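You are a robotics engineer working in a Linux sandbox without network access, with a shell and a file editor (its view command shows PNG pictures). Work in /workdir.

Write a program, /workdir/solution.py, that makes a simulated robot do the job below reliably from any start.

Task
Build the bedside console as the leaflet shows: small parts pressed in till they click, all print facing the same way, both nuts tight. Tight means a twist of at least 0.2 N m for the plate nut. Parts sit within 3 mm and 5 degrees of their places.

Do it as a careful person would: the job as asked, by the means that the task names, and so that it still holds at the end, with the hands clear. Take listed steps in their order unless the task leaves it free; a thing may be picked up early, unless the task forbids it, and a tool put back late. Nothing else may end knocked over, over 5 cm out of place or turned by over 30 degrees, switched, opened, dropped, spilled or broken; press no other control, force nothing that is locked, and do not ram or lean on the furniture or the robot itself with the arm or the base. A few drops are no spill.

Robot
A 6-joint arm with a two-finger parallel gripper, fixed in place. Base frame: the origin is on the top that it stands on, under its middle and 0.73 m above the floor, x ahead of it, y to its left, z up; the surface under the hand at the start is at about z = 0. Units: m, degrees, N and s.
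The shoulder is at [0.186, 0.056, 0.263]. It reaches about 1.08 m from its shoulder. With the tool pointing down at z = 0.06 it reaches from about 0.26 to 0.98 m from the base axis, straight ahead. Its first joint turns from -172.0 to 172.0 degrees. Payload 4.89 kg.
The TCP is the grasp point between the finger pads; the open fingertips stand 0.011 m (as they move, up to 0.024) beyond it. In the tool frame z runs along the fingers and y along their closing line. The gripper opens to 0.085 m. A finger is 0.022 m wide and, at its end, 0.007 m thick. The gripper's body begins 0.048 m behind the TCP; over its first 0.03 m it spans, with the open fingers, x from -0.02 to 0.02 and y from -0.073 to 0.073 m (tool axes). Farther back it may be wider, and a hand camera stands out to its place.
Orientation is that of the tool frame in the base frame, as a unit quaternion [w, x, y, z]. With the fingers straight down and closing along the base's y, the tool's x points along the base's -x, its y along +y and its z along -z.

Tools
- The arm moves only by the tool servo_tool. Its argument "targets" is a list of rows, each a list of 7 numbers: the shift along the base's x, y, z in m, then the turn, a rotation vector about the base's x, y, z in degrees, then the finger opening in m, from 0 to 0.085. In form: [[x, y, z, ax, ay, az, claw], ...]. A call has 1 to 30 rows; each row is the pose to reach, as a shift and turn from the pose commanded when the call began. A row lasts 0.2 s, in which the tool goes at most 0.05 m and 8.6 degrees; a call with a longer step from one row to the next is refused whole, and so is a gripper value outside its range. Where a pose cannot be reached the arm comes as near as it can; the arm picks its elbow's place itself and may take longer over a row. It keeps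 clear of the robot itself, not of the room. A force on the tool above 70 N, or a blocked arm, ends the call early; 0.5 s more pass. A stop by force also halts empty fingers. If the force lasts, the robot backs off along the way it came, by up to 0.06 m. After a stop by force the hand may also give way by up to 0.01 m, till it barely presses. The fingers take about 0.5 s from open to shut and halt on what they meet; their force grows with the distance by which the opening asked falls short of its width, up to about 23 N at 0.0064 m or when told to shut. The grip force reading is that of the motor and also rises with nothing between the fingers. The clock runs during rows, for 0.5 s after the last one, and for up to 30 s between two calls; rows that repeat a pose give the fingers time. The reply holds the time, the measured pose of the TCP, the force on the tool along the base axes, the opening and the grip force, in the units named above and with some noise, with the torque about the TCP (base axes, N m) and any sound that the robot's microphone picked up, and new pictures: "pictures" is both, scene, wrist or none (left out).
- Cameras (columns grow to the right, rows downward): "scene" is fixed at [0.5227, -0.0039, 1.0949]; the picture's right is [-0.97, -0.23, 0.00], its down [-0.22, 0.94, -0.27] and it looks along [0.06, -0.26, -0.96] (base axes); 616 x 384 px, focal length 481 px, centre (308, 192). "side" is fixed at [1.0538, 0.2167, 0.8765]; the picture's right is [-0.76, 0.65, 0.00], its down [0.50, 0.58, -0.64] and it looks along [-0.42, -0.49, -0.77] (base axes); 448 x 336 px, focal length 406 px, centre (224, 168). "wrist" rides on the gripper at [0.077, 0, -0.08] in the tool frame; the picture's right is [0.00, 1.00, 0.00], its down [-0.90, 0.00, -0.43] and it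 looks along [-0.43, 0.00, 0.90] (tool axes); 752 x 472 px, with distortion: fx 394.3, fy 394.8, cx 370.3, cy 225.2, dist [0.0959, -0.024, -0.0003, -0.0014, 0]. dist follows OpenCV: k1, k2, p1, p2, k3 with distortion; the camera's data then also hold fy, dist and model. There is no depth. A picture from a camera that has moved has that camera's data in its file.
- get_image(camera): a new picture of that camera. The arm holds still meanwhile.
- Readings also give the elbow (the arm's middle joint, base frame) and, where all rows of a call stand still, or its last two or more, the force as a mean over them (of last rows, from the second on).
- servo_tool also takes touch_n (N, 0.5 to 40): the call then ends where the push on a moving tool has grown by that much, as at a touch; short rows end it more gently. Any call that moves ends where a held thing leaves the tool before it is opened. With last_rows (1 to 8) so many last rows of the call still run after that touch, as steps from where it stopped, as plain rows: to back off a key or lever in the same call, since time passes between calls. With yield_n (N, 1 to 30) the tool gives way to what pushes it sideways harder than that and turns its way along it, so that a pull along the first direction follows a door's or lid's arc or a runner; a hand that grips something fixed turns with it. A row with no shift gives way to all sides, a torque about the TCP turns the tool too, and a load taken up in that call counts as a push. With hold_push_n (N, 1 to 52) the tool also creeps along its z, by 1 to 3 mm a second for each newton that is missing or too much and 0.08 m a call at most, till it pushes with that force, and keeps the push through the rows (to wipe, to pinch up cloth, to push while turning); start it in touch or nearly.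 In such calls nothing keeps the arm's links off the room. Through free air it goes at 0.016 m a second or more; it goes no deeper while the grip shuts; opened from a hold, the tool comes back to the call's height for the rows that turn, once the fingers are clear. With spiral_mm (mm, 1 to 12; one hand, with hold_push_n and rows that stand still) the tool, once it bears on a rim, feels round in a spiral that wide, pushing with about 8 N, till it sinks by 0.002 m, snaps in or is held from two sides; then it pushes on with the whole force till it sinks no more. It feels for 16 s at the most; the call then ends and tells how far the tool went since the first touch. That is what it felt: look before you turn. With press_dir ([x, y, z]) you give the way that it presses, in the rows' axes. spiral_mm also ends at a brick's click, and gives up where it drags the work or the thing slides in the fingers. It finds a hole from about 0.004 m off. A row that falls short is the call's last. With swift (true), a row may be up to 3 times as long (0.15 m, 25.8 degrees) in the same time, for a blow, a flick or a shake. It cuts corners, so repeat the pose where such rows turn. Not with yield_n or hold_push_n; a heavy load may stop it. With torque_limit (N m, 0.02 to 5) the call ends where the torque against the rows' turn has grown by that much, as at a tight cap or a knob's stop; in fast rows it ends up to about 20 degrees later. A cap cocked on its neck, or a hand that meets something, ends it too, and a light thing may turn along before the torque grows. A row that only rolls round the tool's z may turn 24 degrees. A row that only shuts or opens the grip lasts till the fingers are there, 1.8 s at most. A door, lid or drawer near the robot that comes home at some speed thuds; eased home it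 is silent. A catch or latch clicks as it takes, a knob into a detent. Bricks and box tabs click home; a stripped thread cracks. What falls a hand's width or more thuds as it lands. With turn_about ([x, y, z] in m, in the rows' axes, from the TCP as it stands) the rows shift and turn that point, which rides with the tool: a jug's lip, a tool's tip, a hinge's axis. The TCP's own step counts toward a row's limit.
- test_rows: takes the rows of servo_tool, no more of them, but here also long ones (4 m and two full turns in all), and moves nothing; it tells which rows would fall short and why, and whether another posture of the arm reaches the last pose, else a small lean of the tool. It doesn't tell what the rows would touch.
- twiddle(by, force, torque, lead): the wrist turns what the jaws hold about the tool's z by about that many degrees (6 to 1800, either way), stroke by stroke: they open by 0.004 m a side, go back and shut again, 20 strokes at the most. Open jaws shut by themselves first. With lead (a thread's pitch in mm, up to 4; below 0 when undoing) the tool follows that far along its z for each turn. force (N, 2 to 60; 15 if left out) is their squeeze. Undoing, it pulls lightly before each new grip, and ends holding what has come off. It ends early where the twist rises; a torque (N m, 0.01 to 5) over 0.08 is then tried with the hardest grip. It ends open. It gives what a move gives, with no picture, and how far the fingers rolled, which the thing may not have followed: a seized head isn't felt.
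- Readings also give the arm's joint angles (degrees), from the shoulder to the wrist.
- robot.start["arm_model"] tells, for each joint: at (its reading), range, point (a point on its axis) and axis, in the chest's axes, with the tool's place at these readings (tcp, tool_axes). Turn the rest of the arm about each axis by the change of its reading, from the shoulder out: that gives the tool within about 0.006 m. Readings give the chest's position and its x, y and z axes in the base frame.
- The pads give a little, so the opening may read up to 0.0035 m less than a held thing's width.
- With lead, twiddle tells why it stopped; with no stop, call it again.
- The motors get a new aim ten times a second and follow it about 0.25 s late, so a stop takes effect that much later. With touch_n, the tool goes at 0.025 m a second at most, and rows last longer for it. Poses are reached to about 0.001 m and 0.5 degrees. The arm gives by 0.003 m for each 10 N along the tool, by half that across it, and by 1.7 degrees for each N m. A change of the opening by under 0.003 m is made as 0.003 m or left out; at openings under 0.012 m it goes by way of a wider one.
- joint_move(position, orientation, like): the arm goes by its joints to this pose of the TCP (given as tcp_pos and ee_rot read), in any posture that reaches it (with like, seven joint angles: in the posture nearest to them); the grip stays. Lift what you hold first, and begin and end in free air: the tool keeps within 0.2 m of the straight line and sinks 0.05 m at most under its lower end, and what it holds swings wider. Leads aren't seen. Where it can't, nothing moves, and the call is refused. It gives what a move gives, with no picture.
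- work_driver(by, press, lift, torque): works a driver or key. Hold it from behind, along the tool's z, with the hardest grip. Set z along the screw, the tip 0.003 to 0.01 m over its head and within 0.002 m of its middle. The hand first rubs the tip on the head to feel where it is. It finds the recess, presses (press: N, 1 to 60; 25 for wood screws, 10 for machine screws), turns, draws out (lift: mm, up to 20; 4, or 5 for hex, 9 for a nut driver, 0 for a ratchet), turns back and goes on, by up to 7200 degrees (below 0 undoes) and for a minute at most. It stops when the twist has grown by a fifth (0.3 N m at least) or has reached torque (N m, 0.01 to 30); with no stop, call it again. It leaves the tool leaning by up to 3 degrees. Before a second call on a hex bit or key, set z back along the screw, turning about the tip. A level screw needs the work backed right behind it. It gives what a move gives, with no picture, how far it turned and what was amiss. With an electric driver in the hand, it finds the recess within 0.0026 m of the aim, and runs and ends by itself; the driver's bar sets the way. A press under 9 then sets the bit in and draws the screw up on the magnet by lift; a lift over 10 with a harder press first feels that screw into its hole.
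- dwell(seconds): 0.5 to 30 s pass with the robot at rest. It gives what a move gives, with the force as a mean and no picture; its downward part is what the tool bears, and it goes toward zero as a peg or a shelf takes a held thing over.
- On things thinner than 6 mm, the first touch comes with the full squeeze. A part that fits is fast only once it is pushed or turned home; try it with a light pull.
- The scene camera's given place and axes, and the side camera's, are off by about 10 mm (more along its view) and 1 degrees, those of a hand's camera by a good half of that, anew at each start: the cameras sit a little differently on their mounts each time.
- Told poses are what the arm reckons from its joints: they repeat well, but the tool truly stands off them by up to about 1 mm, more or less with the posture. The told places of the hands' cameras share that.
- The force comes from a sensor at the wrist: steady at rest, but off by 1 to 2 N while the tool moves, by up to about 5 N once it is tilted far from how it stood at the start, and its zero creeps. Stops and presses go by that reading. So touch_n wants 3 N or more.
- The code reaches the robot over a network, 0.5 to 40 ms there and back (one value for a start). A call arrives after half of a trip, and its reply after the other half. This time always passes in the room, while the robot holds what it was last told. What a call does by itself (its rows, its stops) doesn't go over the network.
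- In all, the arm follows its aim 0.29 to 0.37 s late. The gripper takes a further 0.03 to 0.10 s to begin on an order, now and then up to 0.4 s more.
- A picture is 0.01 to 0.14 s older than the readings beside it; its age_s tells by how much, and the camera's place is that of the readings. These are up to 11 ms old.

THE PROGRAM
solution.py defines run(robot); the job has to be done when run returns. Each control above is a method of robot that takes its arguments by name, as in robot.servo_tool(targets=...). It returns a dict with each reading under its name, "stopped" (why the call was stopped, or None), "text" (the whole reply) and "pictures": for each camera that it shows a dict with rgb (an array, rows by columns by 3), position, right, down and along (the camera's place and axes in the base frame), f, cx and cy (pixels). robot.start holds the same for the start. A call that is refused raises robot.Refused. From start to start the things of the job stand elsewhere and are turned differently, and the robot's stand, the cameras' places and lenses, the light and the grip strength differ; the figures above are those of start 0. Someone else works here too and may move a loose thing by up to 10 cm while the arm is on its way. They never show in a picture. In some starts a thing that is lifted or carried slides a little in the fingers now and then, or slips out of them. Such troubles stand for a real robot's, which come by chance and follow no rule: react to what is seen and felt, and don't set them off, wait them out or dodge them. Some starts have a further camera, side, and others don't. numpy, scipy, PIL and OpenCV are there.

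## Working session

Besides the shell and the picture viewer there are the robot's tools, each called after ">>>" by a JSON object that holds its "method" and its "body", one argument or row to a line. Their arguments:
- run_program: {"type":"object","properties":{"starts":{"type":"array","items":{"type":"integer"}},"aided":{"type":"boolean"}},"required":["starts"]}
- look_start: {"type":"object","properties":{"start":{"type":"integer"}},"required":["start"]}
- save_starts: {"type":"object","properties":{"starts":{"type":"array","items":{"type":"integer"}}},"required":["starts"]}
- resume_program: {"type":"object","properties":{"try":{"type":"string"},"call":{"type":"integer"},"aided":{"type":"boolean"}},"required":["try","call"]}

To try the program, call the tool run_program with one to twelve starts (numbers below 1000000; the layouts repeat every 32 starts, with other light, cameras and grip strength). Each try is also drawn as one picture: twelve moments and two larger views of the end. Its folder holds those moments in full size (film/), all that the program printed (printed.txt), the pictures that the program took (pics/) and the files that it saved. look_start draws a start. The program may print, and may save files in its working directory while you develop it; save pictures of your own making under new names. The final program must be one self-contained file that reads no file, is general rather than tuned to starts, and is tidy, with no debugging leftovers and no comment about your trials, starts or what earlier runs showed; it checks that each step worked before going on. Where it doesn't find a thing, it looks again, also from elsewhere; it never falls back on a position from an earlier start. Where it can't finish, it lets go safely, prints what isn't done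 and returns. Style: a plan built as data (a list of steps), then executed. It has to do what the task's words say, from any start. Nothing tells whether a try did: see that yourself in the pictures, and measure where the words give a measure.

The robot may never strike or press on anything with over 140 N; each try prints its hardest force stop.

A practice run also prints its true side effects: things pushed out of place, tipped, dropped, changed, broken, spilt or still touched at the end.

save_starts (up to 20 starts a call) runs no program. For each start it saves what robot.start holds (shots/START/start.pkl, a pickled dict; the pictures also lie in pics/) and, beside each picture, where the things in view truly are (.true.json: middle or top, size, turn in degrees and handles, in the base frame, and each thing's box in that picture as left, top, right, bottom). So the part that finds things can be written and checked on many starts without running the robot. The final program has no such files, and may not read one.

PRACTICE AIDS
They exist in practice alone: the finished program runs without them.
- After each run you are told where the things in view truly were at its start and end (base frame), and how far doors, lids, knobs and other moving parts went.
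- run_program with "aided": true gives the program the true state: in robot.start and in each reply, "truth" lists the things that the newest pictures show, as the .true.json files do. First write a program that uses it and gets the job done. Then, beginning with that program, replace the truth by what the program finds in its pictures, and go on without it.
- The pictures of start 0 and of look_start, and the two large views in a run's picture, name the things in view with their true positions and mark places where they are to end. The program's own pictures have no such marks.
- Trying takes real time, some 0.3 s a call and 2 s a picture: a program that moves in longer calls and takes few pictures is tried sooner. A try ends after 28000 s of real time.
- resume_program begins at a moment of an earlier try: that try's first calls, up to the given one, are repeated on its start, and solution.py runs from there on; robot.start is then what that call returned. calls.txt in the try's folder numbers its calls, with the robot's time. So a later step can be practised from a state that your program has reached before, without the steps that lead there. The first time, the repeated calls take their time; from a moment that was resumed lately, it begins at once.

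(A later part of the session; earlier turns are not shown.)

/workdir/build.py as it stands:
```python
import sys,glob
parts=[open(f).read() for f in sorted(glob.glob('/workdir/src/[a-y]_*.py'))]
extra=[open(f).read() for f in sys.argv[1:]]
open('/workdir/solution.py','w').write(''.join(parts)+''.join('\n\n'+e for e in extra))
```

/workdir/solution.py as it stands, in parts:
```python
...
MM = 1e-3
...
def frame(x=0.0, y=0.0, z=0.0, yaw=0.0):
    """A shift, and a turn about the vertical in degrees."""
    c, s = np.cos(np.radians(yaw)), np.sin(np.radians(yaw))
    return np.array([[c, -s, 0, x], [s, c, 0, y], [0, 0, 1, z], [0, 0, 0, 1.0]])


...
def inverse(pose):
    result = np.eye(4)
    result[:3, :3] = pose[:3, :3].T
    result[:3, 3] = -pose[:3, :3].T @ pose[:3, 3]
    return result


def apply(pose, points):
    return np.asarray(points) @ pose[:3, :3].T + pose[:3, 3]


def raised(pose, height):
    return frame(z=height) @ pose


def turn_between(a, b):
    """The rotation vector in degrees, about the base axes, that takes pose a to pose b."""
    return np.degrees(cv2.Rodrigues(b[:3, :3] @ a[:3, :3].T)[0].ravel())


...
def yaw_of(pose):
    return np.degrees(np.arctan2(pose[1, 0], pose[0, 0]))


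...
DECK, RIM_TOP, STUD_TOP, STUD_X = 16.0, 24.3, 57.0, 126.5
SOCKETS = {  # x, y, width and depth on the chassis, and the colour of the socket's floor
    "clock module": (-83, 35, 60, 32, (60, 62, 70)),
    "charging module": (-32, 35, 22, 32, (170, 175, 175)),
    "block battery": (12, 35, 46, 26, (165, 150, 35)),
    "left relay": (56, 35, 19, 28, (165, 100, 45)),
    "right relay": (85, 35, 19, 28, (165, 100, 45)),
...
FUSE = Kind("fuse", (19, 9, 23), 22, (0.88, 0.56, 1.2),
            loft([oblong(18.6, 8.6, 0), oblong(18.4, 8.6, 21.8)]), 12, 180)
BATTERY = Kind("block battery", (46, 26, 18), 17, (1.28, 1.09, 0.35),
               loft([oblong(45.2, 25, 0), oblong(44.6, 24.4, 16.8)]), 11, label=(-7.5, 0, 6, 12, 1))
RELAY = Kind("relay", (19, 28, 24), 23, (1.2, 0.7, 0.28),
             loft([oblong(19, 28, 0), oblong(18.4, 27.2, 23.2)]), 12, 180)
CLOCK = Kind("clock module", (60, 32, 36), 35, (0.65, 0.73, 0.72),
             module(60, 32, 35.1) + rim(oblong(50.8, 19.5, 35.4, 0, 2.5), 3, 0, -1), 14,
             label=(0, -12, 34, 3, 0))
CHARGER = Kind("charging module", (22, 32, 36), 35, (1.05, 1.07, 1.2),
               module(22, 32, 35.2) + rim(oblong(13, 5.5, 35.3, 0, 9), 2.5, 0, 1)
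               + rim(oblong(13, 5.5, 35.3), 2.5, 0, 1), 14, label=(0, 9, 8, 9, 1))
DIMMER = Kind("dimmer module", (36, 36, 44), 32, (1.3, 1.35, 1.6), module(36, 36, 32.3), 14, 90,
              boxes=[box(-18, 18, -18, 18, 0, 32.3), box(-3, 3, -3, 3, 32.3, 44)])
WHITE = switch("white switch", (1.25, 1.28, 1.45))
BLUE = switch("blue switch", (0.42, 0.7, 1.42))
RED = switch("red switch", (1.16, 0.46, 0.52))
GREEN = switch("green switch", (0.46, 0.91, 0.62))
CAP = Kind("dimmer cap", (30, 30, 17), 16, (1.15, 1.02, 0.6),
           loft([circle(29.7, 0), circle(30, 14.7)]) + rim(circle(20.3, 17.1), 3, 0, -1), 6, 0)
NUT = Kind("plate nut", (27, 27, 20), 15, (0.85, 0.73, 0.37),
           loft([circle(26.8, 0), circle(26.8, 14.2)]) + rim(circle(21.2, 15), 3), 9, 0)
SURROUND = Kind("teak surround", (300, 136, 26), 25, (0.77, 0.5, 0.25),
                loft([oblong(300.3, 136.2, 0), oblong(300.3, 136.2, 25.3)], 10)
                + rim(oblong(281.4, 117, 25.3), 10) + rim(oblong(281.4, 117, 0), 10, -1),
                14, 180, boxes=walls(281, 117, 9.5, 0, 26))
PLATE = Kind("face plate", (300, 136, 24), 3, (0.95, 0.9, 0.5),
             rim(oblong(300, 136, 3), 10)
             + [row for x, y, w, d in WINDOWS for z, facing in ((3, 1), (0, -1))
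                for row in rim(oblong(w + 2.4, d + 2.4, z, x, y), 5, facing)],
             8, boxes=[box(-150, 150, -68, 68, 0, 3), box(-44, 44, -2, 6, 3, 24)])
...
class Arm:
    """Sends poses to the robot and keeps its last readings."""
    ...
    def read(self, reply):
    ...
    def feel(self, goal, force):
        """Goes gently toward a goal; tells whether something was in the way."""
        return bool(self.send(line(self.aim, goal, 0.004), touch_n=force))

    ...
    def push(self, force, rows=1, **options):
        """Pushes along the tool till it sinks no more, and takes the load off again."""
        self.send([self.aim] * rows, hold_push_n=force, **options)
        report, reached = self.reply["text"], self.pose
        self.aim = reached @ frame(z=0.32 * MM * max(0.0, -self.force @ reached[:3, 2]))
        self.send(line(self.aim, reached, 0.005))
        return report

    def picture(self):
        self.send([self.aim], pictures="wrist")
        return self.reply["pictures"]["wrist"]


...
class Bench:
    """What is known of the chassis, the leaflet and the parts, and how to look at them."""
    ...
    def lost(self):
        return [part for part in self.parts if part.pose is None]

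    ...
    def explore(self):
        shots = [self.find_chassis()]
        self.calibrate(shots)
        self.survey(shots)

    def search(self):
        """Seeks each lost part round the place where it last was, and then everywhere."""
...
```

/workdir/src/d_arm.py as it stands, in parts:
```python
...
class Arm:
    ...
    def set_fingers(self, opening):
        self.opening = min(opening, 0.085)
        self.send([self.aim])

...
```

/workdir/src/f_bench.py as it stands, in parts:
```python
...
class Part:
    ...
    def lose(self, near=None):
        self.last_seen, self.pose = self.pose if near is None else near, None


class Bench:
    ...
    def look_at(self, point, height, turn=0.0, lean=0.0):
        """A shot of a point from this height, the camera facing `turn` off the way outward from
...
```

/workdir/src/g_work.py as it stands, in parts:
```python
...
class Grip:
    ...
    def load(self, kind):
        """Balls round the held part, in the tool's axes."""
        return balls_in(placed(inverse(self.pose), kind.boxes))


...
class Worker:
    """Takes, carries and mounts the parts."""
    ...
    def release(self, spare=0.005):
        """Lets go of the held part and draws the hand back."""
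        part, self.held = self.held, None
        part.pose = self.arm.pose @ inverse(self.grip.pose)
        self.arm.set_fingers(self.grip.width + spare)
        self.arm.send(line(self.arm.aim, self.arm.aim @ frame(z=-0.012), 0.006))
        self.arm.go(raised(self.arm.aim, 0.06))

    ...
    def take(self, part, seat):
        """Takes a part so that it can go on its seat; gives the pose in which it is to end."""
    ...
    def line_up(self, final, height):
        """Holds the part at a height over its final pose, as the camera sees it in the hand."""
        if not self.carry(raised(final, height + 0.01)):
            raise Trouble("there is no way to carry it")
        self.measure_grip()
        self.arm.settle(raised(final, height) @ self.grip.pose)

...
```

```bash
cd /workdir && cat src/f_bench.py src/g_work.py tmp/x_dev.py tmp/x_try1.py tmp/t13.py
```

```text
# ---------------------------------------------------------------- knowing the bench

WORK_AREA = (0.56, 0.42)    # half sizes of the area round the chassis where the kit lies
BEYOND = [box(540, 1500, -600, 200, 0, 70), box(540, 1500, 200, 600, 0, 280),
          box(-1500, -540, -600, 600, 0, 200)]


@dataclass(eq=False)
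class Part:
    kind: Kind
    pose: np.ndarray = None     # None while it is not known where the part is
    last_seen: np.ndarray = None
    mounted: bool = False

    def lose(self, near=None):
        self.last_seen, self.pose = self.pose if near is None else near, None


class Bench:
    """What is known of the chassis, the leaflet and the parts, and how to look at them."""

    def __init__(self, arm, kinds):
        self.arm, self.parts = arm, [Part(kind) for kind in kinds]
        self.mount, self.white = np.eye(4), None
        self.chassis = self.leaflet = None

    def tall_things(self):
        """The stand, the leaflet and the wall behind it; till the leaflet is found, any place
        where it may be."""
        if self.chassis is None:
            return STAND_BOXES + [box(-2000, 2000, -2000, 2000, 0, 200)]
        foot, half = (self.chassis @ frame(y=0.2), 330) if self.leaflet is None else (self.leaflet, 214)
        return (STAND_BOXES + placed(foot @ LEAFLET_SLOPE, [box(-half, half, 0, 305, -90, 1)])
                + placed(foot, [box(-half, half, 80, 210, 0, 150), box(-2000, 2000, 205, 400, 0, 1500)]))

    def low_things(self, without=None):
        boxes = placed(self.chassis, CHASSIS_BOXES)
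        for part in self.parts:
            if part.pose is not None and part is not without:
                boxes += placed(part.pose, part.kind.boxes)
        return boxes

    def obstacles(self, without=None):
        if self.chassis is None:
            return self.tall_things()
        return self.tall_things() + placed(self.chassis, BEYOND) + self.low_things(without)

    def travel(self, goal, load=None, held=None, speed=1.0, beyond=()):
        """Goes to a pose if there is a free way and the poses beyond it can be reached too."""
        balls = hand_balls(round(self.arm.width, 3))
        way = route(self.arm.aim, goal, balls if load is None else np.vstack([balls, load]),
                    self.obstacles(held), speed)
        if way is None or not self.arm.can_reach(way + list(beyond)):
            return False
        self.arm.follow(way)
        return True

    def shot(self):
        return Shot(self.arm.picture(), self.mount, self.arm.pose, self.arm.width)

    def look_at(self, point, height, turn=0.0, lean=0.0):
        """A shot of a point from this height, the camera facing `turn` off the way outward from
        the arm's base as nearly as there is room for; None if there is none."""
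        outward = bearing(frame(*point))[0] - 12
        obstacles, cover = self.obstacles(), self.tall_things()
        options = itertools.product((0, 25, -25, 50, -50, 90, -90, 130, -130, 165, -165),
                                    (0, 12, -12, 24, 36, 48), (1.0, 1.3))
        for aside, tip, farther in sorted(options, key=lambda o: abs(o[0]) / 4 + abs(o[1]) + 60 * o[2]):
            tool = tool_pose(point, outward + turn + aside, lean + tip) @ frame(z=-height * farther)
            eye = apply(tool, [0.077, 0, -0.08])
            if (room_for(tool, hand_balls(0.085), obstacles) > 0.025
                    and (self.chassis is None or not hidden(np.array([point]), eye, cover)[0])
                    and self.travel(tool)):
                return self.shot()
        return None

    def find_chassis(self):
        """Finds the chassis in the fixed cameras' pictures, or else with the hand camera."""
        def anywhere(shot):
            return spot_chassis(shot, frame(0.45), 0.65, range(0, 360, 5), 0.005)

        def from_the_hand():
            for direction, radius in itertools.product((0, -35, 35, -70, 70), (0.55, 0.8)):
                self.chassis = None
                shot = self.look_at(from_polar(direction, radius, 0, 0, 0)[:3, 3], 0.36)
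                if shot:
                    yield anywhere(shot)

        fixed = [anywhere(Shot(picture)) for name, picture in self.arm.robot.start["pictures"].items()
                 if name != "wrist"]
        for likeness, guess in itertools.chain(sorted(fixed, key=lambda s: -s[0]), from_the_hand()):
            if likeness > 0.5:
                self.chassis = guess
                shot = self.look_at(guess[:3, 3], 0.3)
                if shot:
                    likeness, self.chassis = spot_chassis(shot, guess, 0.06, range(-10, 11, 2), 0.003)
                    if likeness > 0.55:
                        return shot
        raise Trouble("the chassis was not found")

    def calibrate(self, shots):
        """Measures the chassis and the camera's mount; adds the shots that it takes."""
        views = ((0, 0.17, -110, 0), (-0.05, 0.13, 0, 0), (0.05, 0.13, 80, 0), (0, 0.17, 160, 0),
                 (0, 0.2, 20, 25))
        for aside in (0, 30):
            for x, height, turn, lean in views:
                shot = self.look_at(apply(self.chassis, [x, 0, 0]), height, turn + aside, lean)
                shots += [shot] if shot else []
            rough = [spot_chassis(shot, self.chassis, 0.04, range(-4, 5, 2), 0.002)[1] for shot in shots]
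            chassis, mount, quality = calibrate(shots, rough)
            if quality > 0.6 and len(shots) > 3:
                self.chassis, self.mount = chassis, mount
                for shot in shots:
                    shot.remount(mount)
                return
        raise Trouble("the chassis could not be measured")

    def cover_area(self, shots, views):
        """Adds shots till every spot of the work area that can be seen is in so many of them."""
        x, y = np.mgrid[-0.48:0.49:0.06, -0.33:0.34:0.06]
        spots = apply(self.chassis, np.c_[x.ravel(), y.ravel(), np.full(x.size, 0.02)])
        cover = self.tall_things()
        spots = spots[[clearance(np.array([[*spot, 0.005], [*(spot + 0.06 * UP), 0]]), cover) > 0
                       for spot in spots]]

        def shown(shot):
            return (shot.shows(shot.project(spots)) & ~hidden(spots, shot.eye, cover)
                    & (np.linalg.norm(spots - shot.eye, axis=1) < 0.5))

        lacking = views - sum(shown(shot).astype(int) for shot in shots) + np.zeros(len(spots))
        apart = np.linalg.norm(spots[:, None] - spots[None], axis=2)
        while (lacking > 0).any():
            gain = (apart < 0.16) @ (lacking > 0) - 12 * np.linalg.norm(spots - self.arm.pose[:3, 3], axis=1)
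            target = np.where(lacking > 0, gain, -np.inf).argmax()
            shot = self.look_at(spots[target], 0.25, 35 * (len(shots) % 3 - 1))
            if shot:
                shots.append(shot)
                lacking -= shown(shot) & (apart[target] > 0.01)
            lacking[target] -= 1 if shot else views

    def lost(self):
        return [part for part in self.parts if part.pose is None]

    def identify(self, shots, middle, half):
        """Gives places in an area to the lost parts that the shots show there."""
        for large in (True, False):
            kinds = dict.fromkeys(part.kind for part in self.lost() if part.kind.large == large)
            for merit, kind, pose in sightings(kinds, shots, middle, np.add(half, 0.15 * large),
                                               self.white, self.tall_things(), self.low_things()):
                wanting = [part for part in self.lost() if part.kind is kind]
                if wanting and merit > 0.5 and not overlaps(kind, pose, self.low_things()):
                    wanting[0].pose = pose

    def survey(self, shots):
        """Seeks the lost parts all over the work area."""
        for views in (2, 4):
            self.cover_area(shots, views)
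            if self.white is None:
                self.white = np.median([np.median(shot.rgb[shot.free > 0], axis=0) for shot in shots], axis=0)
            if self.leaflet is None:
                likeness, foot = spot_leaflet(shots, self.chassis)
                self.leaflet = foot if likeness > 0.55 else None
            self.identify(shots, self.chassis, WORK_AREA)
            if not self.lost():
                return

    def explore(self):
        shots = [self.find_chassis()]
        self.calibrate(shots)
        self.survey(shots)

    def search(self):
        """Seeks each lost part round the place where it last was, and then everywhere."""
        self.arm.set_fingers(0.085)
        shots = []
        for part in self.lost():
            for turns in ((0, 80, -80), (150, 40, -40)):
                if part.pose is None and part.last_seen is not None:
                    middle = frame(*part.last_seen[:2, 3], self.chassis[2, 3])
                    shots += filter(None, (self.look_at(middle[:3, 3], 0.24, turn) for turn in turns))
                    if shots:
                        self.identify(shots, middle, (0.18, 0.18))
        if self.lost():
            self.survey(shots)

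    def review(self, target, shot):
        """Checks a part and its loose neighbours against a close shot; those that are not
        there any more count as lost."""
        for part in self.parts:
            if part.pose is None or (part is not target and (
                    part.mounted or distance(part.pose, target.pose if target.pose is not None
                                             else target.last_seen) > 0.15)):
                continue
            cover = self.tall_things() + self.low_things(part)
            face = apply(part.pose, top_points(part.kind))
            in_view = (shot.shows(shot.project(face)) & ~hidden(face, shot.eye, cover)).mean()
            if part is target or in_view == 1:
                merit, pose = examine(part.kind, part.pose, [shot], self.white, cover)
                if merit < (0.5 if part is target else 0.3):
                    part.lose()
                elif part is target:
                    part.pose = pose


# ---------------------------------------------------------------- handling the parts

@dataclass
class Grip:
    """A way to hold a part: the tool's pose in the part's axes, and the width held."""
    pose: np.ndarray
    width: float
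    cost: float = 0.0

    def load(self, kind):
        """Balls round the held part, in the tool's axes."""
        return balls_in(placed(inverse(self.pose), kind.boxes))


def pinch(kind, x, y, turn, width, lean=0.0, cost=0.0):
    """A grip at a place on a part, given in mm, with the tool turned and leaning."""
    slant = np.radians(abs(lean))
    tips = 5 + 11 * np.sin(slant) if lean else kind.grip
    hold = max(tips, 0.65 * min(kind.size[2], 26))
    back = finger_length(width * MM) - (hold - tips) / np.cos(slant) * MM
    tool = tool_pose(np.array([x, y, hold]) * MM, turn, lean) @ frame(z=-back)
    return Grip(tool, width * MM, cost + abs(lean) / 30)


def straight_grips(kind):
    """The grips with which a part can be mounted."""
    width, depth, _ = kind.size
    if kind is SURROUND:
        return [pinch(kind, x, y, turn, 9.5, cost=abs(x) / 20)
                for x in (0, -6, 6) for y in (-63.3, 63.3) for turn in (0, 180)]
    if kind is PLATE:
        return [pinch(kind, 0, 2, turn, 8) for turn in (0, 180)]
    if not kind.symmetry:
        return [pinch(kind, 0, 0, turn, width) for turn in range(0, 360, 20)]
    return [pinch(kind, 0, 0, turn, width if turn % 180 else depth, cost=0.3 * bool(turn % 180))
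            for turn in (0, 90, 180, 270)]


def reaching_grips(kind):
    """The grips with which a part can be fetched from an awkward place."""
    width, depth, _ = kind.size
    if kind is SURROUND:
        places = ([(x, y, 0, 9.5) for x in (0, -60, 60, -110, 110) for y in (-63.3, 63.3)]
                  + [(x, 0, 90, 9.5) for x in (-145.3, 145.3)])
    elif kind is PLATE:
        places = [(x, 2, 0, 8) for x in (0, -18, 18, -34, 34)]
    elif not kind.symmetry:
        places = [(0, 0, turn, width) for turn in range(0, 180, 20)]
    else:
        places = [(0, 0, 0, depth), (0, 0, 90, width)]
    return [pinch(kind, x, y, turn + half, across, lean, abs(x) / 100)
            for x, y, turn, across in places for half in (0, 180)
            for lean in (0, 15, -15, 30, -30, 45, -45)]


class Worker:
    """Takes, carries and mounts the parts."""

    def __init__(self, arm, bench):
        self.arm, self.bench = arm, bench
        self.held = self.grip = None

    def room_at(self, part, pose, grip, spare):
        """The least gap to other things while the hand comes to a part at a pose, open by
        `spare` more than its width, and shuts on it."""
        obstacles, tool = self.bench.obstacles(part), pose @ grip.pose
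        opened, shut = (hand_balls(round(grip.width + more, 3)) for more in (spare, 0))
        room = room_for(tool, opened, obstacles)
        if room > 0:
            room = min(room, room_for(tool, shut, obstacles),
                       *(room_for(tool @ frame(z=-back), opened, obstacles) for back in (0.02, 0.045, 0.08)))
        return room

    def ways_to_take(self, part, pose, grips):
        """The grips that have room at a pose, each with its cost and its opening."""
        ways = []
        for grip in grips:
            for spare in (0.016, 0.01, 0.006):
                room = self.room_at(part, pose, grip, spare)
                if room > 0.002 or room < -0.01:
                    break
            if room > 0.0005:
                cost = grip.cost + 60 * (0.016 - spare) + 200 * max(0, 0.006 - room)
                ways.append((cost, grip, grip.width + spare))
        return sorted(ways, key=lambda way: way[0])

    def ways_to_mount(self, part, pose, seat):
        """Grip, opening and final pose for each way from a pose to the seat, the best first."""
        kind, ways = part.kind, []
        for cost, grip, opening in self.ways_to_take(part, pose, straight_grips(kind)):
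            tool = pose @ grip.pose
            if kind.large and route(tool, lifted(tool, 0.2), grip.load(kind),
                                    self.bench.obstacles(part)) is None:
                continue
            for turn in range(0, 360, kind.symmetry or 45):
                final = seat @ frame(yaw=turn)
                room = self.room_at(part, final, grip, 0.004)
                if room > (-0.002 if kind is SURROUND else 0):
                    rolls = posture(tool)[1], posture(final @ grip.pose)[1]
                    ways.append((cost + 200 * max(0, 0.005 - room) + abs(rolls[1] - rolls[0]) / 600
                                 + max(0, max(map(abs, rolls)) - 155) / 20, grip, opening, final))
        return [way[1:] for way in sorted(ways, key=lambda way: way[0])]

    def grasp(self, part, grip, opening):
        """Looks at a part from close by and grips it; False if there is no way there."""
        arm, planned = self.arm, part.pose
        tool = planned @ grip.pose
        if not self.bench.travel(tool @ frame(z=-0.08), beyond=[tool]):
            return False
        arm.set_fingers(max(opening, 0.06))
        self.bench.review(part, self.bench.shot())
        if part.pose is not None and not part.kind.symmetry:
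            part.pose = frame(*part.pose[:3, 3], yaw_of(planned))
        if self.bench.lost() or distance(part.pose, planned) > 0.004:
            raise Trouble("something has been moved")
        part.pose[2, 3] = planned[2, 3] if part.mounted else self.bench.chassis[2, 3]
        tool, arm.opening = part.pose @ grip.pose, opening
        above = tool @ frame(z=-(part.kind.size[2] + 4) * MM)
        arm.follow(line(arm.aim, above, 0.015) + [above])
        arm.settle(above, 0.8 * MM, 0.8)
        if arm.feel(tool, 6):
            part.lose()
            raise Trouble("the fingers met something on their way down")
        arm.settle(tool, 0.8 * MM, 0.8)
        arm.set_fingers(0)
        if not -0.0036 < arm.width - grip.width < 0.002:
            arm.set_fingers(opening)
            part.lose()
            raise Trouble("the fingers did not close on the part as they should")
        self.held, self.grip = part, Grip(grip.pose, arm.width)
        return True

    def carry(self, pose):
        """Carries the held part to a pose; False if there is no way."""
        kind = self.held.kind
        return self.bench.travel(pose @ self.grip.pose, self.grip.load(kind), self.held,
                                 0.5 if kind.large else 0.85)

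    def release(self, spare=0.005):
        """Lets go of the held part and draws the hand back."""
        part, self.held = self.held, None
        part.pose = self.arm.pose @ inverse(self.grip.pose)
        self.arm.set_fingers(self.grip.width + spare)
        self.arm.send(line(self.arm.aim, self.arm.aim @ frame(z=-0.012), 0.006))
        self.arm.go(raised(self.arm.aim, 0.06))

    def set_down(self, pose):
        """Lowers the held part onto the table at a pose below it."""
        self.arm.feel(raised(pose, -0.0015) @ self.grip.pose, 4)
        part = self.held
        self.release(0.01)
        part.pose = pose

    def free_places(self, part, near):
        """Free spots of the table in easy reach, the nearest first."""
        x, y = np.mgrid[-0.36:0.37:0.03, -0.3:0.13:0.03]
        spots = [self.bench.chassis @ frame(*spot) for spot in zip(x.ravel(), y.ravel())]
        obstacles, radius = self.bench.obstacles(part), np.hypot(*part.kind.size[:2]) / 2 * MM
        return sorted((spot for spot in spots if 0.36 < bearing(spot)[1] < 0.8
                       and clearance(np.array([[*spot[:2, 3], 0.01, radius]]), obstacles) > 0.03),
                      key=lambda spot: distance(spot, near))

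    def fetch(self, part, seat):
        """Moves a small part to a place from which it can be mounted."""
        for _, grip, opening in self.ways_to_take(part, part.pose, reaching_grips(part.kind))[:12]:
            for spot, turn in itertools.product(self.free_places(part, part.pose)[:12], (0, 40, -40)):
                swing = bearing(spot)[0] - bearing(part.pose)[0] + turn
                place = frame(*spot[:3, 3], yaw_of(part.pose) + swing)
                if self.room_at(part, place, grip, 0.01) > 0.003 and self.ways_to_mount(part, place, seat):
                    if not self.grasp(part, grip, opening):
                        break
                    if not self.carry(raised(place, 0.015)):
                        raise Trouble("there is no way to carry it")
                    return self.set_down(place)
        raise Trouble("no grip reaches it")

    def slide(self, part, seat):
        """Slides a large part to a place from which it can be mounted."""
        obstacles, body = self.bench.obstacles(part), balls_in(part.kind.boxes)
        ways = self.ways_to_take(part, part.pose, reaching_grips(part.kind))[:12]

        def is_free(pose):
            return (clearance(np.c_[apply(pose, body[:, :3]), body[:, 3]], obstacles) > 0.005
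                    and (np.abs(apply(inverse(self.bench.chassis), pose[:3, 3])[:2]) < (0.38, 0.28)).all())

        for length, direction, turn in itertools.product(np.arange(0.03, 0.25, 0.03), range(0, 360, 20),
                                                         (0, 15, -15)):
            place = frame(*apply(frame(yaw=direction), [length, 0, 0])) @ part.pose @ frame(yaw=turn)
            path = line(part.pose, place, 0.01, 2)
            if not (all(map(is_free, path[::-1][:1])) and self.ways_to_mount(part, place, seat)):
                continue
            for _, grip, opening in ways:
                if (all(room_for(pose @ grip.pose, np.vstack([hand_balls(round(opening, 3)),
                                                              grip.load(part.kind) + [0, 0, -0.002, 0]]),
                                 obstacles) > 0 for pose in path) and self.grasp(part, grip, opening)):
                    self.arm.follow([raised(pose, 0.001) @ grip.pose for pose in line(part.pose, place, 0.01, 2)])
                    return self.set_down(place)
        raise Trouble("no grip reaches it")

    def take(self, part, seat):
        """Takes a part so that it can go on its seat; gives the pose in which it is to end."""
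        for _ in range(3):
            for grip, opening, final in self.ways_to_mount(part, part.pose, seat)[:8]:
                if self.grasp(part, grip, opening):
                    return final
            (self.slide if part.kind.large else self.fetch)(part, seat)
        raise Trouble("no grip reaches it")

    def line_up(self, final, height):
        """Holds the part at a height over its final pose, as the camera sees it in the hand."""
        if not self.carry(raised(final, height + 0.01)):
            raise Trouble("there is no way to carry it")
        self.measure_grip()
        self.arm.settle(raised(final, height) @ self.grip.pose)

    def measure_grip(self):
        picture = self.arm.picture()

    def press_in(self, final):
        """Presses the held part home till it clicks."""
        part = self.held
        self.line_up(final, 0.013)
        self.arm.sounds = ""
        self.arm.push(28, spiral_mm=3)
        clicked = bool(self.arm.sounds)
        self.release()
        if not clicked:
            raise Trouble("it did not click")
        part.pose, part.mounted = final, True
import pickle, time
OUT=[]
SKIP=('chest','elbow','joint','truth','tcp_pos','ee_rot','torque','contact_force','grasp_force','clock','grip_width','mean force')
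def six(T): return np.r_[T[:3,3]*1e3,turn_between(np.eye(4),T)].round(1).tolist()
class Spy:
    def __init__(s,robot): s.r=robot; s.start=robot.start; s.Refused=robot.Refused; s.n=0; s.truth=robot.start.get('truth',[]); s.tag=''
    def __getattr__(s,name):
        def call(**kw):
            r=getattr(s.r,name)(**kw); s.n+=1
            extra=' | '.join(l for l in r['text'].split('\n') if not l.startswith(SKIP))
            opts={k:v for k,v in kw.items() if k not in('targets','pictures')}
            if name=='test_rows':
                if r.get('would fall short'): print('   #%d short:'%s.n,r['would fall short'][:110])
            elif extra or (opts and 'touch_n' not in opts): print('   #%d'%s.n,name[:5],opts,'t',r.get('clock'),'z',r.get('tcp_pos',[0]*3)[2],'F',r.get('contact_force'),'w',r.get('grip_width'),extra[:260])
            if r.get('pictures'):
                s.truth=r.get('truth',[]); q=dict(r); q['n']=s.n; q['tag']=s.tag
                q['pictures']={k:dict(p,rgb=cv2.imencode('.png',np.asarray(p['rgb'],np.uint8))[1]) for k,p in r['pictures'].items()}; OUT.append(q)
            return r
        return call
def true_off(spy,kind,pose):
    T=[t for t in spy.truth if t['name']==kind.name]
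    if not T or pose is None: return None
    c=apply(pose,[0,0,kind.size[2]*MM/2]); t=min(T,key=lambda t:np.linalg.norm(c-t['centre'])); sy=kind.symmetry or 1
    return ((c-t['centre'])*1e3).round(1).tolist(),round(float((yaw_of(pose)-t['yaw']+sy/2)%sy-sy/2),1),t.get('tilt')
def save(bench,name='out.pkl'):
    pickle.dump(dict(out=OUT,chassis=bench.chassis,mount=bench.mount,leaflet=bench.leaflet,white=bench.white,parts=[(p.kind.name,p.pose,p.mounted) for p in bench.parts]),open(name,'wb'))
ORDER=[(FUSE,'fuse'),(BATTERY,'block battery'),(RELAY,'left relay'),(RELAY,'right relay'),(CLOCK,0),(CHARGER,0),(WHITE,0),(BLUE,0),(RED,0),(GREEN,0),(DIMMER,0)]
def run(robot):
    spy=Spy(robot); arm=Arm(spy); bench=Bench(arm,[k for k,_ in ORDER]+[SURROUND,PLATE,CAP,NUT,NUT]); w=Worker(arm,bench)
    try:
        t=time.time(); bench.explore(); print('explored',arm.reply['clock'],len(OUT),round(time.time()-t),'lost',[p.kind.name for p in bench.lost()])
        for part,(kind,name) in zip(bench.parts,ORDER):
            x,y=SOCKETS[name or kind.name][:2]; seat=bench.chassis@frame(x*MM,y*MM,DECK*MM)
            for attempt in range(3):
                try:
                    if bench.lost(): bench.search()
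                    spy.tag=kind.name+' look'; final=w.take(part,seat); print(kind.name,'#',spy.n,'taken',true_off(spy,kind,part.pose),six(w.grip.pose),w.grip.width)
                    spy.tag=kind.name+' held'; n=len(OUT); w.press_in(final); OUT[n]['grip']=w.grip.pose
                    break
                except Trouble as e:
                    print('TROUBLE',kind.name,e)
                    if w.held or 'click' in str(e): return
    finally:
        save(bench); print('calls',spy.n,arm.reply['clock'],round(time.time()-t))
exec(open('/workdir/dev.py').read())
D=loadrun(sys.argv[1]); ims=[]
def finger_boxes(width):
    gap,tip=width/2/MM,finger_length(width)/MM
    return [box(-11,11,*sorted((s*(gap+0.5),s*(gap+12))),tip-40,tip) for s in (-1,1)]+[box(-20,20,*sorted((s*(gap+1),s*(gap+40))),-70,tip-35) for s in (-1,1)]
for r in D['out']:
    if 'grip' not in r: continue
    K=KINDS[r['tag'][:-5]]; T=pose_from(r); g=r['grip']; s=Shot(r['pictures']['wrist'],D['mount'])
    guess=T@inverse(g); R=np.abs(g[:3,:3]); spread=np.r_[R@[0.003,0.0005,0.003],R@[0.003,0.08,0.003]]
    oth=placed(T,finger_boxes(r['grip_width']))
    p,sup=fit(K.edges,guess,[s],(),oth,spread,(10,7,5,3,3))
    tr=min([t for t in r['truth'] if t['name']==K.name],key=lambda t:np.linalg.norm(guess[:3,3]-t['centre']))
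    print(K.name,round(sup,2),'fit in tool',six(inverse(T)@p@g),'truth-guess',((np.array(tr['centre'])-apply(guess,[0,0,K.size[2]*MM/2]))*1e3).round(1),'truth-fit',((np.array(tr['centre'])-apply(p,[0,0,K.size[2]*MM/2]))*1e3).round(1))
    ims.append(overlay(s,K.edges,p,(),oth,half=130,scale=2.4,reach=3))
montage(ims,'tmp/m1.png',3)
```

View /workdir/start0/pics/000_scene.png

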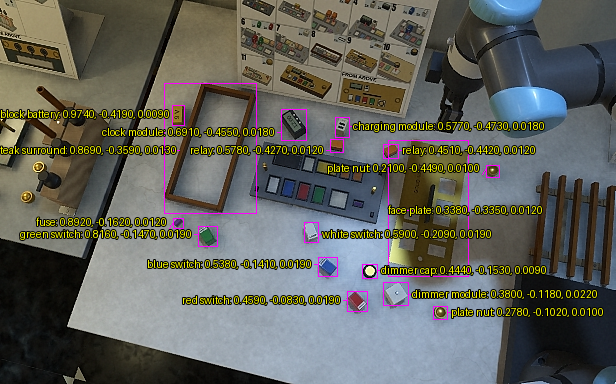

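```bash
cd /workdir && sed -n 215,240p runs/009_start0/calls.txt; ls runs/009_start0; tail -30 runs/009_start0/printed.txt | cut -c1-260; cat shots/0/pics/000_scene.true.json | head -c 1500
```

```text
215 361.8 s servo_tool
216 362.9 s servo_tool
217 371.1 s servo_tool
218 372.0 s servo_tool
219 373.5 s servo_tool
220 374.6 s servo_tool
221 375.9 s servo_tool
222 377.1 s servo_tool
223 377.1 s test_rows
224 379.1 s servo_tool
225 380.2 s servo_tool
226 381.1 s servo_tool
227 382.7 s servo_tool
228 383.8 s servo_tool
229 386.8 s servo_tool
230 388.6 s servo_tool
231 388.6 s test_rows
232 391.5 s servo_tool
calls.txt
film
film.png
out.pkl
pics
printed.txt
solution.py
explored 115.0 30 129 lost []
fuse # 97 taken ([1.2, 0.6, -0.3], -1.6, 0) [0.0, -0.0, 36.6, 180.0, -0.0, -0.0] 0.0092
   #102 servo {'hold_push_n': 28, 'spiral_mm': 3} t 172.8 z 0.0521 F [0.5, 0.2, 1.8] w 0.0088 the tool went since the first touch: [0.0012, 0.0005, -0.0064] | heard: snap | stopped in row 1: it sank and bears again, or is held from two sides; the commanded pos
   #117 servo {'touch_n': 4} t 196.1 z 0.0296 F [0.7, -1.4, 0.2] w 0.046 stopped in row 5: the force on the tool changed by as much as was asked; the commanded pose now lies on the row's line, as far along as the tool got
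block battery # 127 taken ([1.5, -0.2, 0.2], 0.2, 0) [-0.0, 0.0, 35.2, 0.0, 180.0, 0.0] 0.026
   #137 servo {'hold_push_n': 28, 'spiral_mm': 3} t 231.9 z 0.048 F [0.7, -0.1, 1.8] w 0.026 the tool went since the first touch: [-0.0005, -0.0002, -0.008] | heard: snap | stopped in row 1: it sank and bears again, or is held from two sides; the commanded pos
relay # 149 taken ([1.3, -0.1, 0.2], 0.1, 0) [-0.0, 0.0, 36.0, 0.0, 180.0, 0.0] 0.0279
   #158 servo {'hold_push_n': 28, 'spiral_mm': 3} t 270.5 z 0.052 F [-0.3, -0.2, 1.6] w 0.0279 the tool went since the first touch: [-0.0003, 0.0, -0.0067] | heard: snap | stopped in row 1: it sank and bears again, or is held from two sides; the commanded pose
relay # 170 taken ([2.0, -0.9, 0.2], 0.6, 0) [-0.0, 0.0, 36.0, 0.0, 180.0, 0.0] 0.0279
   #179 servo {'hold_push_n': 28, 'spiral_mm': 3} t 304.6 z 0.0518 F [0.5, -0.7, 2.3] w 0.0279 the tool went since the first touch: [0.0003, 0.0, -0.0063] | heard: snap | stopped in row 1: it sank and bears again, or is held from two sides; the commanded pose 
clock module # 191 taken ([1.6, 0.5, 0.2], -0.2, 0) [-0.0, 0.0, 37.6, 0.0, 180.0, 0.0] 0.0319
   #198 servo {'hold_push_n': 28, 'spiral_mm': 3} t 335.1 z 0.0539 F [-0.1, -0.9, 1.5] w 0.0319 the tool went since the first touch: [-0.0009, 0.0002, -0.0045] | heard: snap | stopped in row 1: it sank and bears again, or is held from two sides; the commanded 
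charging module # 211 taken ([0.6, -0.3, 0.2], -0.2, 0) [0.0, -0.0, 37.6, 180.0, -0.0, -0.0] 0.0319
   #217 servo {'hold_push_n': 28, 'spiral_mm': 3} t 371.1 z 0.0525 F [0.4, -1.6, 2.0] w 0.0319 the tool went since the first touch: [-0.0005, 0.0, -0.0066] | heard: snap | stopped in row 1: it sank and bears again, or is held from two sides; the commanded pose
white switch # 230 taken ([1.9, 0.6, 0.2], -0.2, 0) [0.0, -0.0, 37.2, 180.0, -0.0, -0.0] 0.0361
   #232 servo {} t 391.5 z 0.087 F [0.4, -1.3, -0.2] w 0.0 stopped in row 12: the held thing left the tool; the commanded pose is now the measured one
TROUBLE white switch stopped in row 12: the held thing left the tool; the commanded pose is now the measured one
calls 232 391.5 401
{"time_s": 0.0, "things": [{"name": "teak surround", "centre": [0.869, -0.359, 0.013], "size": [0.3, 0.136, 0.026], "yaw": -90.0, "tilt": 0, "foot_top_z": [0.0, 0.026], "box": [164, 83, 256, 213]}, {"name": "face plate", "centre": [0.338, -0.335, 0.012], "size": [0.3, 0.136, 0.024], "yaw": -90.0, "tilt": 0, "foot_top_z": [0.0, 0.024], "box": [388, 140, 468, 276]}, {"name": "block battery", "centre": [0.974, -0.419, 0.009], "size": [0.046, 0.026, 0.018], "yaw": -74.0, "tilt": 0, "foot_top_z": [0.0, 0.018], "box": [172, 105, 184, 125]}, {"name": "relay", "centre": [0.451, -0.442, 0.012], "size": [0.019, 0.028, 0.024], "yaw": -49.0, "tilt": 0, "foot_top_z": [0.0, 0.024], "box": [383, 144, 398, 158]}, {"name": "relay", "centre": [0.578, -0.427, 0.012], "size": [0.019, 0.028, 0.024], "yaw": 91.0, "tilt": 0, "foot_top_z": [0.0, 0.024], "box": [330, 139, 343, 152]}, {"name": "fuse", "centre": [0.892, -0.162, 0.012], "size": [0.019, 0.009, 0.023], "yaw": -121.0, "tilt": 0, "foot_top_z": [0.0, 0.023], "box": [173, 218, 183, 228]}, {"name": "clock module",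 "centre": [0.691, -0.455, 0.018], "size": [0.06, 0.032, 0.036], "yaw": -42.0, "tilt": 0, "foot_top_z": [0.0, 0.036], "box": [281, 109, 306, 140]}, {"name": "charging module", "centre": [0.577, -0.473, 0.018], "size": [0.022, 0.032, 0.036], "yaw": -7.0, "tilt": 0, "foot_top_z": [0.0, 0.036], "box": [335, 117, 349, 137]}, {"name": "dimmer module", "centre": [0.38, -0.118, 0.022], "size": [0.036, 0.036, 0.044], "yaw": 133.0, "tilt": 0, 
```

```bash
cd /workdir && cat >> src/g_work.py <<'EOF'

    def depth_left(self, final):
        """How far the held part still stands over its final pose."""
        return (self.arm.pose @ inverse(self.grip.pose))[2, 3] - final[2, 3]

    def lay_on(self, final):
        """Lowers the held part over what stands on the chassis till it rests on its seat."""
        part = self.held
        self.line_up(final, (STUD_TOP + 9) * MM + self.bench.chassis[2, 3] - final[2, 3])
        self.arm.feel(raised(final, -0.004) @ self.grip.pose, 5)
        print('depth left', self.depth_left(final), self.arm.force, self.arm.reply['torque'])
        self.arm.picture()
        self.release()
        part.pose, part.mounted = final, True

    def screw_on(self, final):
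        part = self.held
        self.line_up(final, 0.018)
        print(self.arm.push(8, spiral_mm=3))
        print('depth left', self.depth_left(final), self.arm.force, self.arm.reply['torque'])
        for _ in range(2):
            reply = self.arm.read(self.arm.robot.twiddle(by=1800, force=15, torque=0.3, lead=1.5))
            print(reply['text'])
            self.arm.aim = self.arm.pose
            print('depth left', self.depth_left(final))
            self.arm.opening = self.arm.width
            self.arm.picture()
        self.release(0.01)
        part.pose, part.mounted = final, True
EOF
cat > tmp/x_dev.py <<'EOF'
import pickle, time, base64
OUT=[]; CHECK={}
SKIP=('chest','elbow','joint','truth','tcp_pos','ee_rot','torque','contact_force','grasp_force','clock','grip_width','mean force')
def six(T): return np.r_[T[:3,3]*1e3,turn_between(np.eye(4),T)].round(1).tolist()
class Spy:
    def __init__(s,robot,n=0): s.r=robot; s.start=robot.start; s.Refused=robot.Refused; s.n=n; s.truth=robot.start.get('truth',[]); s.tag=''
    def __getattr__(s,name):
        def call(**kw):
            r=getattr(s.r,name)(**kw); s.n+=1
            extra=' | '.join(l for l in r['text'].split('\n') if not l.startswith(SKIP))
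            opts={k:v for k,v in kw.items() if k not in('targets','pictures')}
            if name=='test_rows':
                if r.get('would fall short'): print('   #%d short:'%s.n,r['would fall short'][:110])
            elif extra or (opts and 'touch_n' not in opts): print('   #%d'%s.n,name[:5],opts,'t',r.get('clock'),'z',r.get('tcp_pos',[0]*3)[2],'F',r.get('contact_force'),'w',r.get('grip_width'),extra.replace('the commanded pose','c.p.').replace('the tool went since the first touch','went')[:230])
            if r.get('pictures'):
                s.truth=r.get('truth',[]); q=dict(r); q['n']=s.n; q['tag']=s.tag
                q['pictures']={k:dict(p,rgb=cv2.imencode('.png',np.asarray(p['rgb'],np.uint8))[1]) for k,p in r['pictures'].items()}; OUT.append(q)
            return r
        return call
def true_off(spy,kind,pose):
    T=[t for t in spy.truth if t['name']==kind.name]
    if not T or pose is None: return None
    c=apply(pose,[0,0,kind.size[2]*MM/2]); t=min(T,key=lambda t:np.linalg.norm(c-t['centre'])); sy=kind.symmetry or 1
    return ((c-t['centre'])*1e3).round(1).tolist(),round(float((yaw_of(pose)-t['yaw']+sy/2)%sy-sy/2),1),t.get('tilt')
def state(bench): return dict(chassis=bench.chassis,mount=bench.mount,leaflet=bench.leaflet,white=bench.white,parts=[(p.kind.name,None if p.pose is None else p.pose.copy(),p.mounted) for p in bench.parts])
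def checkpoint(spy,bench): CHECK[spy.n]=state(bench)
def restore(bench,S):
    bench.chassis,bench.mount,bench.leaflet,bench.white=S['chassis'],S['mount'],S['leaflet'],S['white']
    for p,(_,pose,m) in zip(bench.parts,S['parts']): p.pose,p.mounted=pose,m
def save(bench,name='out.pkl'):
    pickle.dump(dict(out=OUT,check=CHECK,**state(bench)),open(name,'wb'))
EOF
cat > mkres.py <<'EOF'
"""mkres.py RUN CALL -> tmp/x_state.py ; no args: fresh start"""
import sys,pickle,base64
if len(sys.argv)<3: open('/workdir/tmp/x_state.py','w').write('RESUME=None\n'); sys.exit()
D=pickle.load(open(f'/workdir/runs/{sys.argv[1]}/out.pkl','rb')); n=int(sys.argv[2])
S=D.get('check',{}).get(n) or {k:D[k] for k in ('chassis','mount','leaflet','white','parts')}
print('checkpoint' if n in D.get('check',{}) else 'final state', sorted(D.get('check',{})))
open('/workdir/tmp/x_state.py','w').write('RESUME=(%d,pickle.loads(base64.b64decode(%r)))\n'%(n,base64.b64encode(pickle.dumps(S))))
EOF
cat > tmp/x_try2.py <<'EOF'
def sock(n): return (*SOCKETS[n][:2],DECK)
ORDER=[('press_in',FUSE,sock('fuse')),('press_in',BATTERY,sock('block battery')),('press_in',RELAY,sock('left relay')),('press_in',RELAY,sock('right relay'))]+[('press_in',k,sock(k.name)) for k in (CLOCK,CHARGER,WHITE,BLUE,RED,GREEN,DIMMER)]+[('lay_on',SURROUND,(0,0,DECK)),('lay_on',PLATE,(0,0,42)),('press_in',CAP,(54,-33,53)),('screw_on',NUT,(-STUD_X,0,45)),('screw_on',NUT,(STUD_X,0,45))]
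def run(robot):
    spy=Spy(robot,RESUME[0] if RESUME else 0); arm=Arm(spy); bench=Bench(arm,[k for _,k,_ in ORDER]); w=Worker(arm,bench); t=time.time()
    try:
        if RESUME: restore(bench,RESUME[1])
        else: bench.explore(); print('explored',arm.reply['clock'],len(OUT),round(time.time()-t),'lost',[p.kind.name for p in bench.lost()])
        for part,(act,kind,at) in zip(bench.parts,ORDER):
            if part.mounted: continue
            seat=bench.chassis@frame(*np.array(at)*MM); checkpoint(spy,bench); print('==',kind.name,spy.n)
            for attempt in range(3):
                try:
                    if bench.lost(): bench.search()
                    spy.tag=kind.name+' look'; final=w.take(part,seat); print(kind.name,'#',spy.n,'taken',true_off(spy,kind,part.pose),six(w.grip.pose),w.grip.width)
                    spy.tag=kind.name+' held'; n=len(OUT); arm.picture(); OUT[n]['grip']=w.grip.pose; n=len(OUT); getattr(w,act)(final); OUT[n]['grip']=w.grip.pose
                    spy.tag=kind.name+' after'; arm.picture(); print('   after',true_off(spy,kind,final))
                    break
                except Trouble as e:
                    print('TROUBLE',kind.name,e)
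                    if w.held or 'click' in str(e): return
    finally:
        save(bench); print('calls',spy.n,arm.reply['clock'],round(time.time()-t))
EOF
python3 mkres.py 009_start0 222 && python3 build.py tmp/x_dev.py tmp/x_state.py tmp/x_try2.py && python3 -c "import ast;ast.parse(open('solution.py').read())"
```

```text
final state []
```

>>> {"method": "resume_program", "body": {
  "try": "009_start0",
  "call": 222,
  "aided": true
}}

```text
start 0: the program ran to its end; ended at 391 s after 10 calls; force stops 0; side effects: none; picture: runs/010_start0/film.png
truly, at the start (base frame, m): teak surround middle [0.869, -0.359, 0.013], turned -90.0 degrees; face plate middle [0.338, -0.335, 0.012], turned -90.0 degrees; block battery middle [0.974, -0.419, 0.009], turned -74.0 degrees; relay middle [0.451, -0.442, 0.012], turned -49.0 degrees; relay middle [0.578, -0.427, 0.012], turned 91.0 degrees; fuse middle [0.892, -0.162, 0.012], turned -121.0 degrees; clock module middle [0.691, -0.455, 0.018], turned -42.0 degrees; charging module middle [0.577, -0.473, 0.018], turned -7.0 degrees; dimmer module middle [0.38, -0.118, 0.022], turned 133.0 degrees; white switch middle [0.59, -0.209, 0.019], turned -146.0 degrees; blue switch middle [0.538, -0.141, 0.019], turned 63.0 degrees; red switch middle [0.459, -0.083, 0.019], turned -126.0 degrees; green switch middle [0.816, -0.147, 0.019], turned 47.0 degrees; dimmer cap middle [0.444, -0.153, 0.009], turned 151.0 degrees; plate nut middle [0.278, -0.102, 0.01], turned 81.0 degrees; plate nut middle [0.21, -0.449, 0.01], turned -39.0 degrees
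truly, at the end (base frame, m): teak surround middle [0.869, -0.359, 0.013], turned -90.0 degrees; face plate middle [0.338, -0.335, 0.012], turned -90.0 degrees; block battery middle [0.588, -0.365, 0.025], turned -179.0 degrees; relay middle [0.515, -0.365, 0.028], turned 0.0 degrees; relay middle [0.544, -0.365, 0.028], turned -180.0 degrees; fuse middle [0.5, -0.297, 0.027], turned -180.0 degrees; clock module middle [0.683, -0.365, 0.034], turned -180.0 degrees; charging module middle [0.632, -0.365, 0.034], turned -180.0 degrees; dimmer module middle [0.38, -0.118, 0.022], turned 133.0 degrees; white switch middle [0.696, -0.327, 0.04], turned -172.0 degrees; blue switch middle [0.538, -0.141, 0.019], turned 63.0 degrees; red switch middle [0.459, -0.083, 0.019], turned -126.0 degrees; green switch middle [0.816, -0.147, 0.019], turned 47.0 degrees; dimmer cap middle [0.444, -0.153, 0.009], turned 151.0 degrees; plate nut middle [0.278, -0.102, 0.01], turned 81.0 degrees; plate nut middle [0.21, -0.449, 0.01], turned -39.0 degrees
== white switch 222
white switch # 229 taken ([2.2, 0.7, 0.2], -0.3, 0) [0.0, -0.0, 37.2, 180.0, -0.0, -0.0] 0.0361
   #232 servo {} t 391.3 z 0.0864 F [0.3, -0.7, -0.2] w 0.0 stopped in row 12: the held thing left the tool; c.p. is now the measured one
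TROUBLE white switch stopped in row 12: the held thing left the tool; the commanded pose is now the measured one
calls 232 391.3 10
```

```bash
cd /workdir && python3 - <<'EOF'
s=open('tmp/x_try2.py').read()
s=s.replace("""                    if w.held or 'click' in str(e): return
""","""                    if 'left the tool' in str(e):
                        w.held=None; here=arm.pose@inverse(w.grip.pose); arm.set_fingers(0.085); spy.tag=kind.name+' dropped'; arm.picture()
                        for turn in (0,80,-80,160): bench.look_at(here[:3,3]*[1,1,0],0.17,turn)
                        T=min([x for x in spy.truth if x['name']==kind.name],key=lambda x:np.linalg.norm(here[:3,3]-x['centre'])); print('DROP from',six(inverse(bench.chassis)@here)[:3],'to',(apply(inverse(bench.chassis),T['centre'])*1e3).round(),T['tilt'])
                        if T['tilt']<3 and T['foot_top_z'][0]<0.002: part.lose(here); continue
                        part.pose=frame(5,5); break
                    if 'click' in str(e): break
                    if w.held: return
""")
open('tmp/x_try2.py','w').write(s)
EOF
python3 mkres.py && python3 build.py tmp/x_dev.py tmp/x_state.py tmp/x_try2.py
```

```text
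(no output)
```

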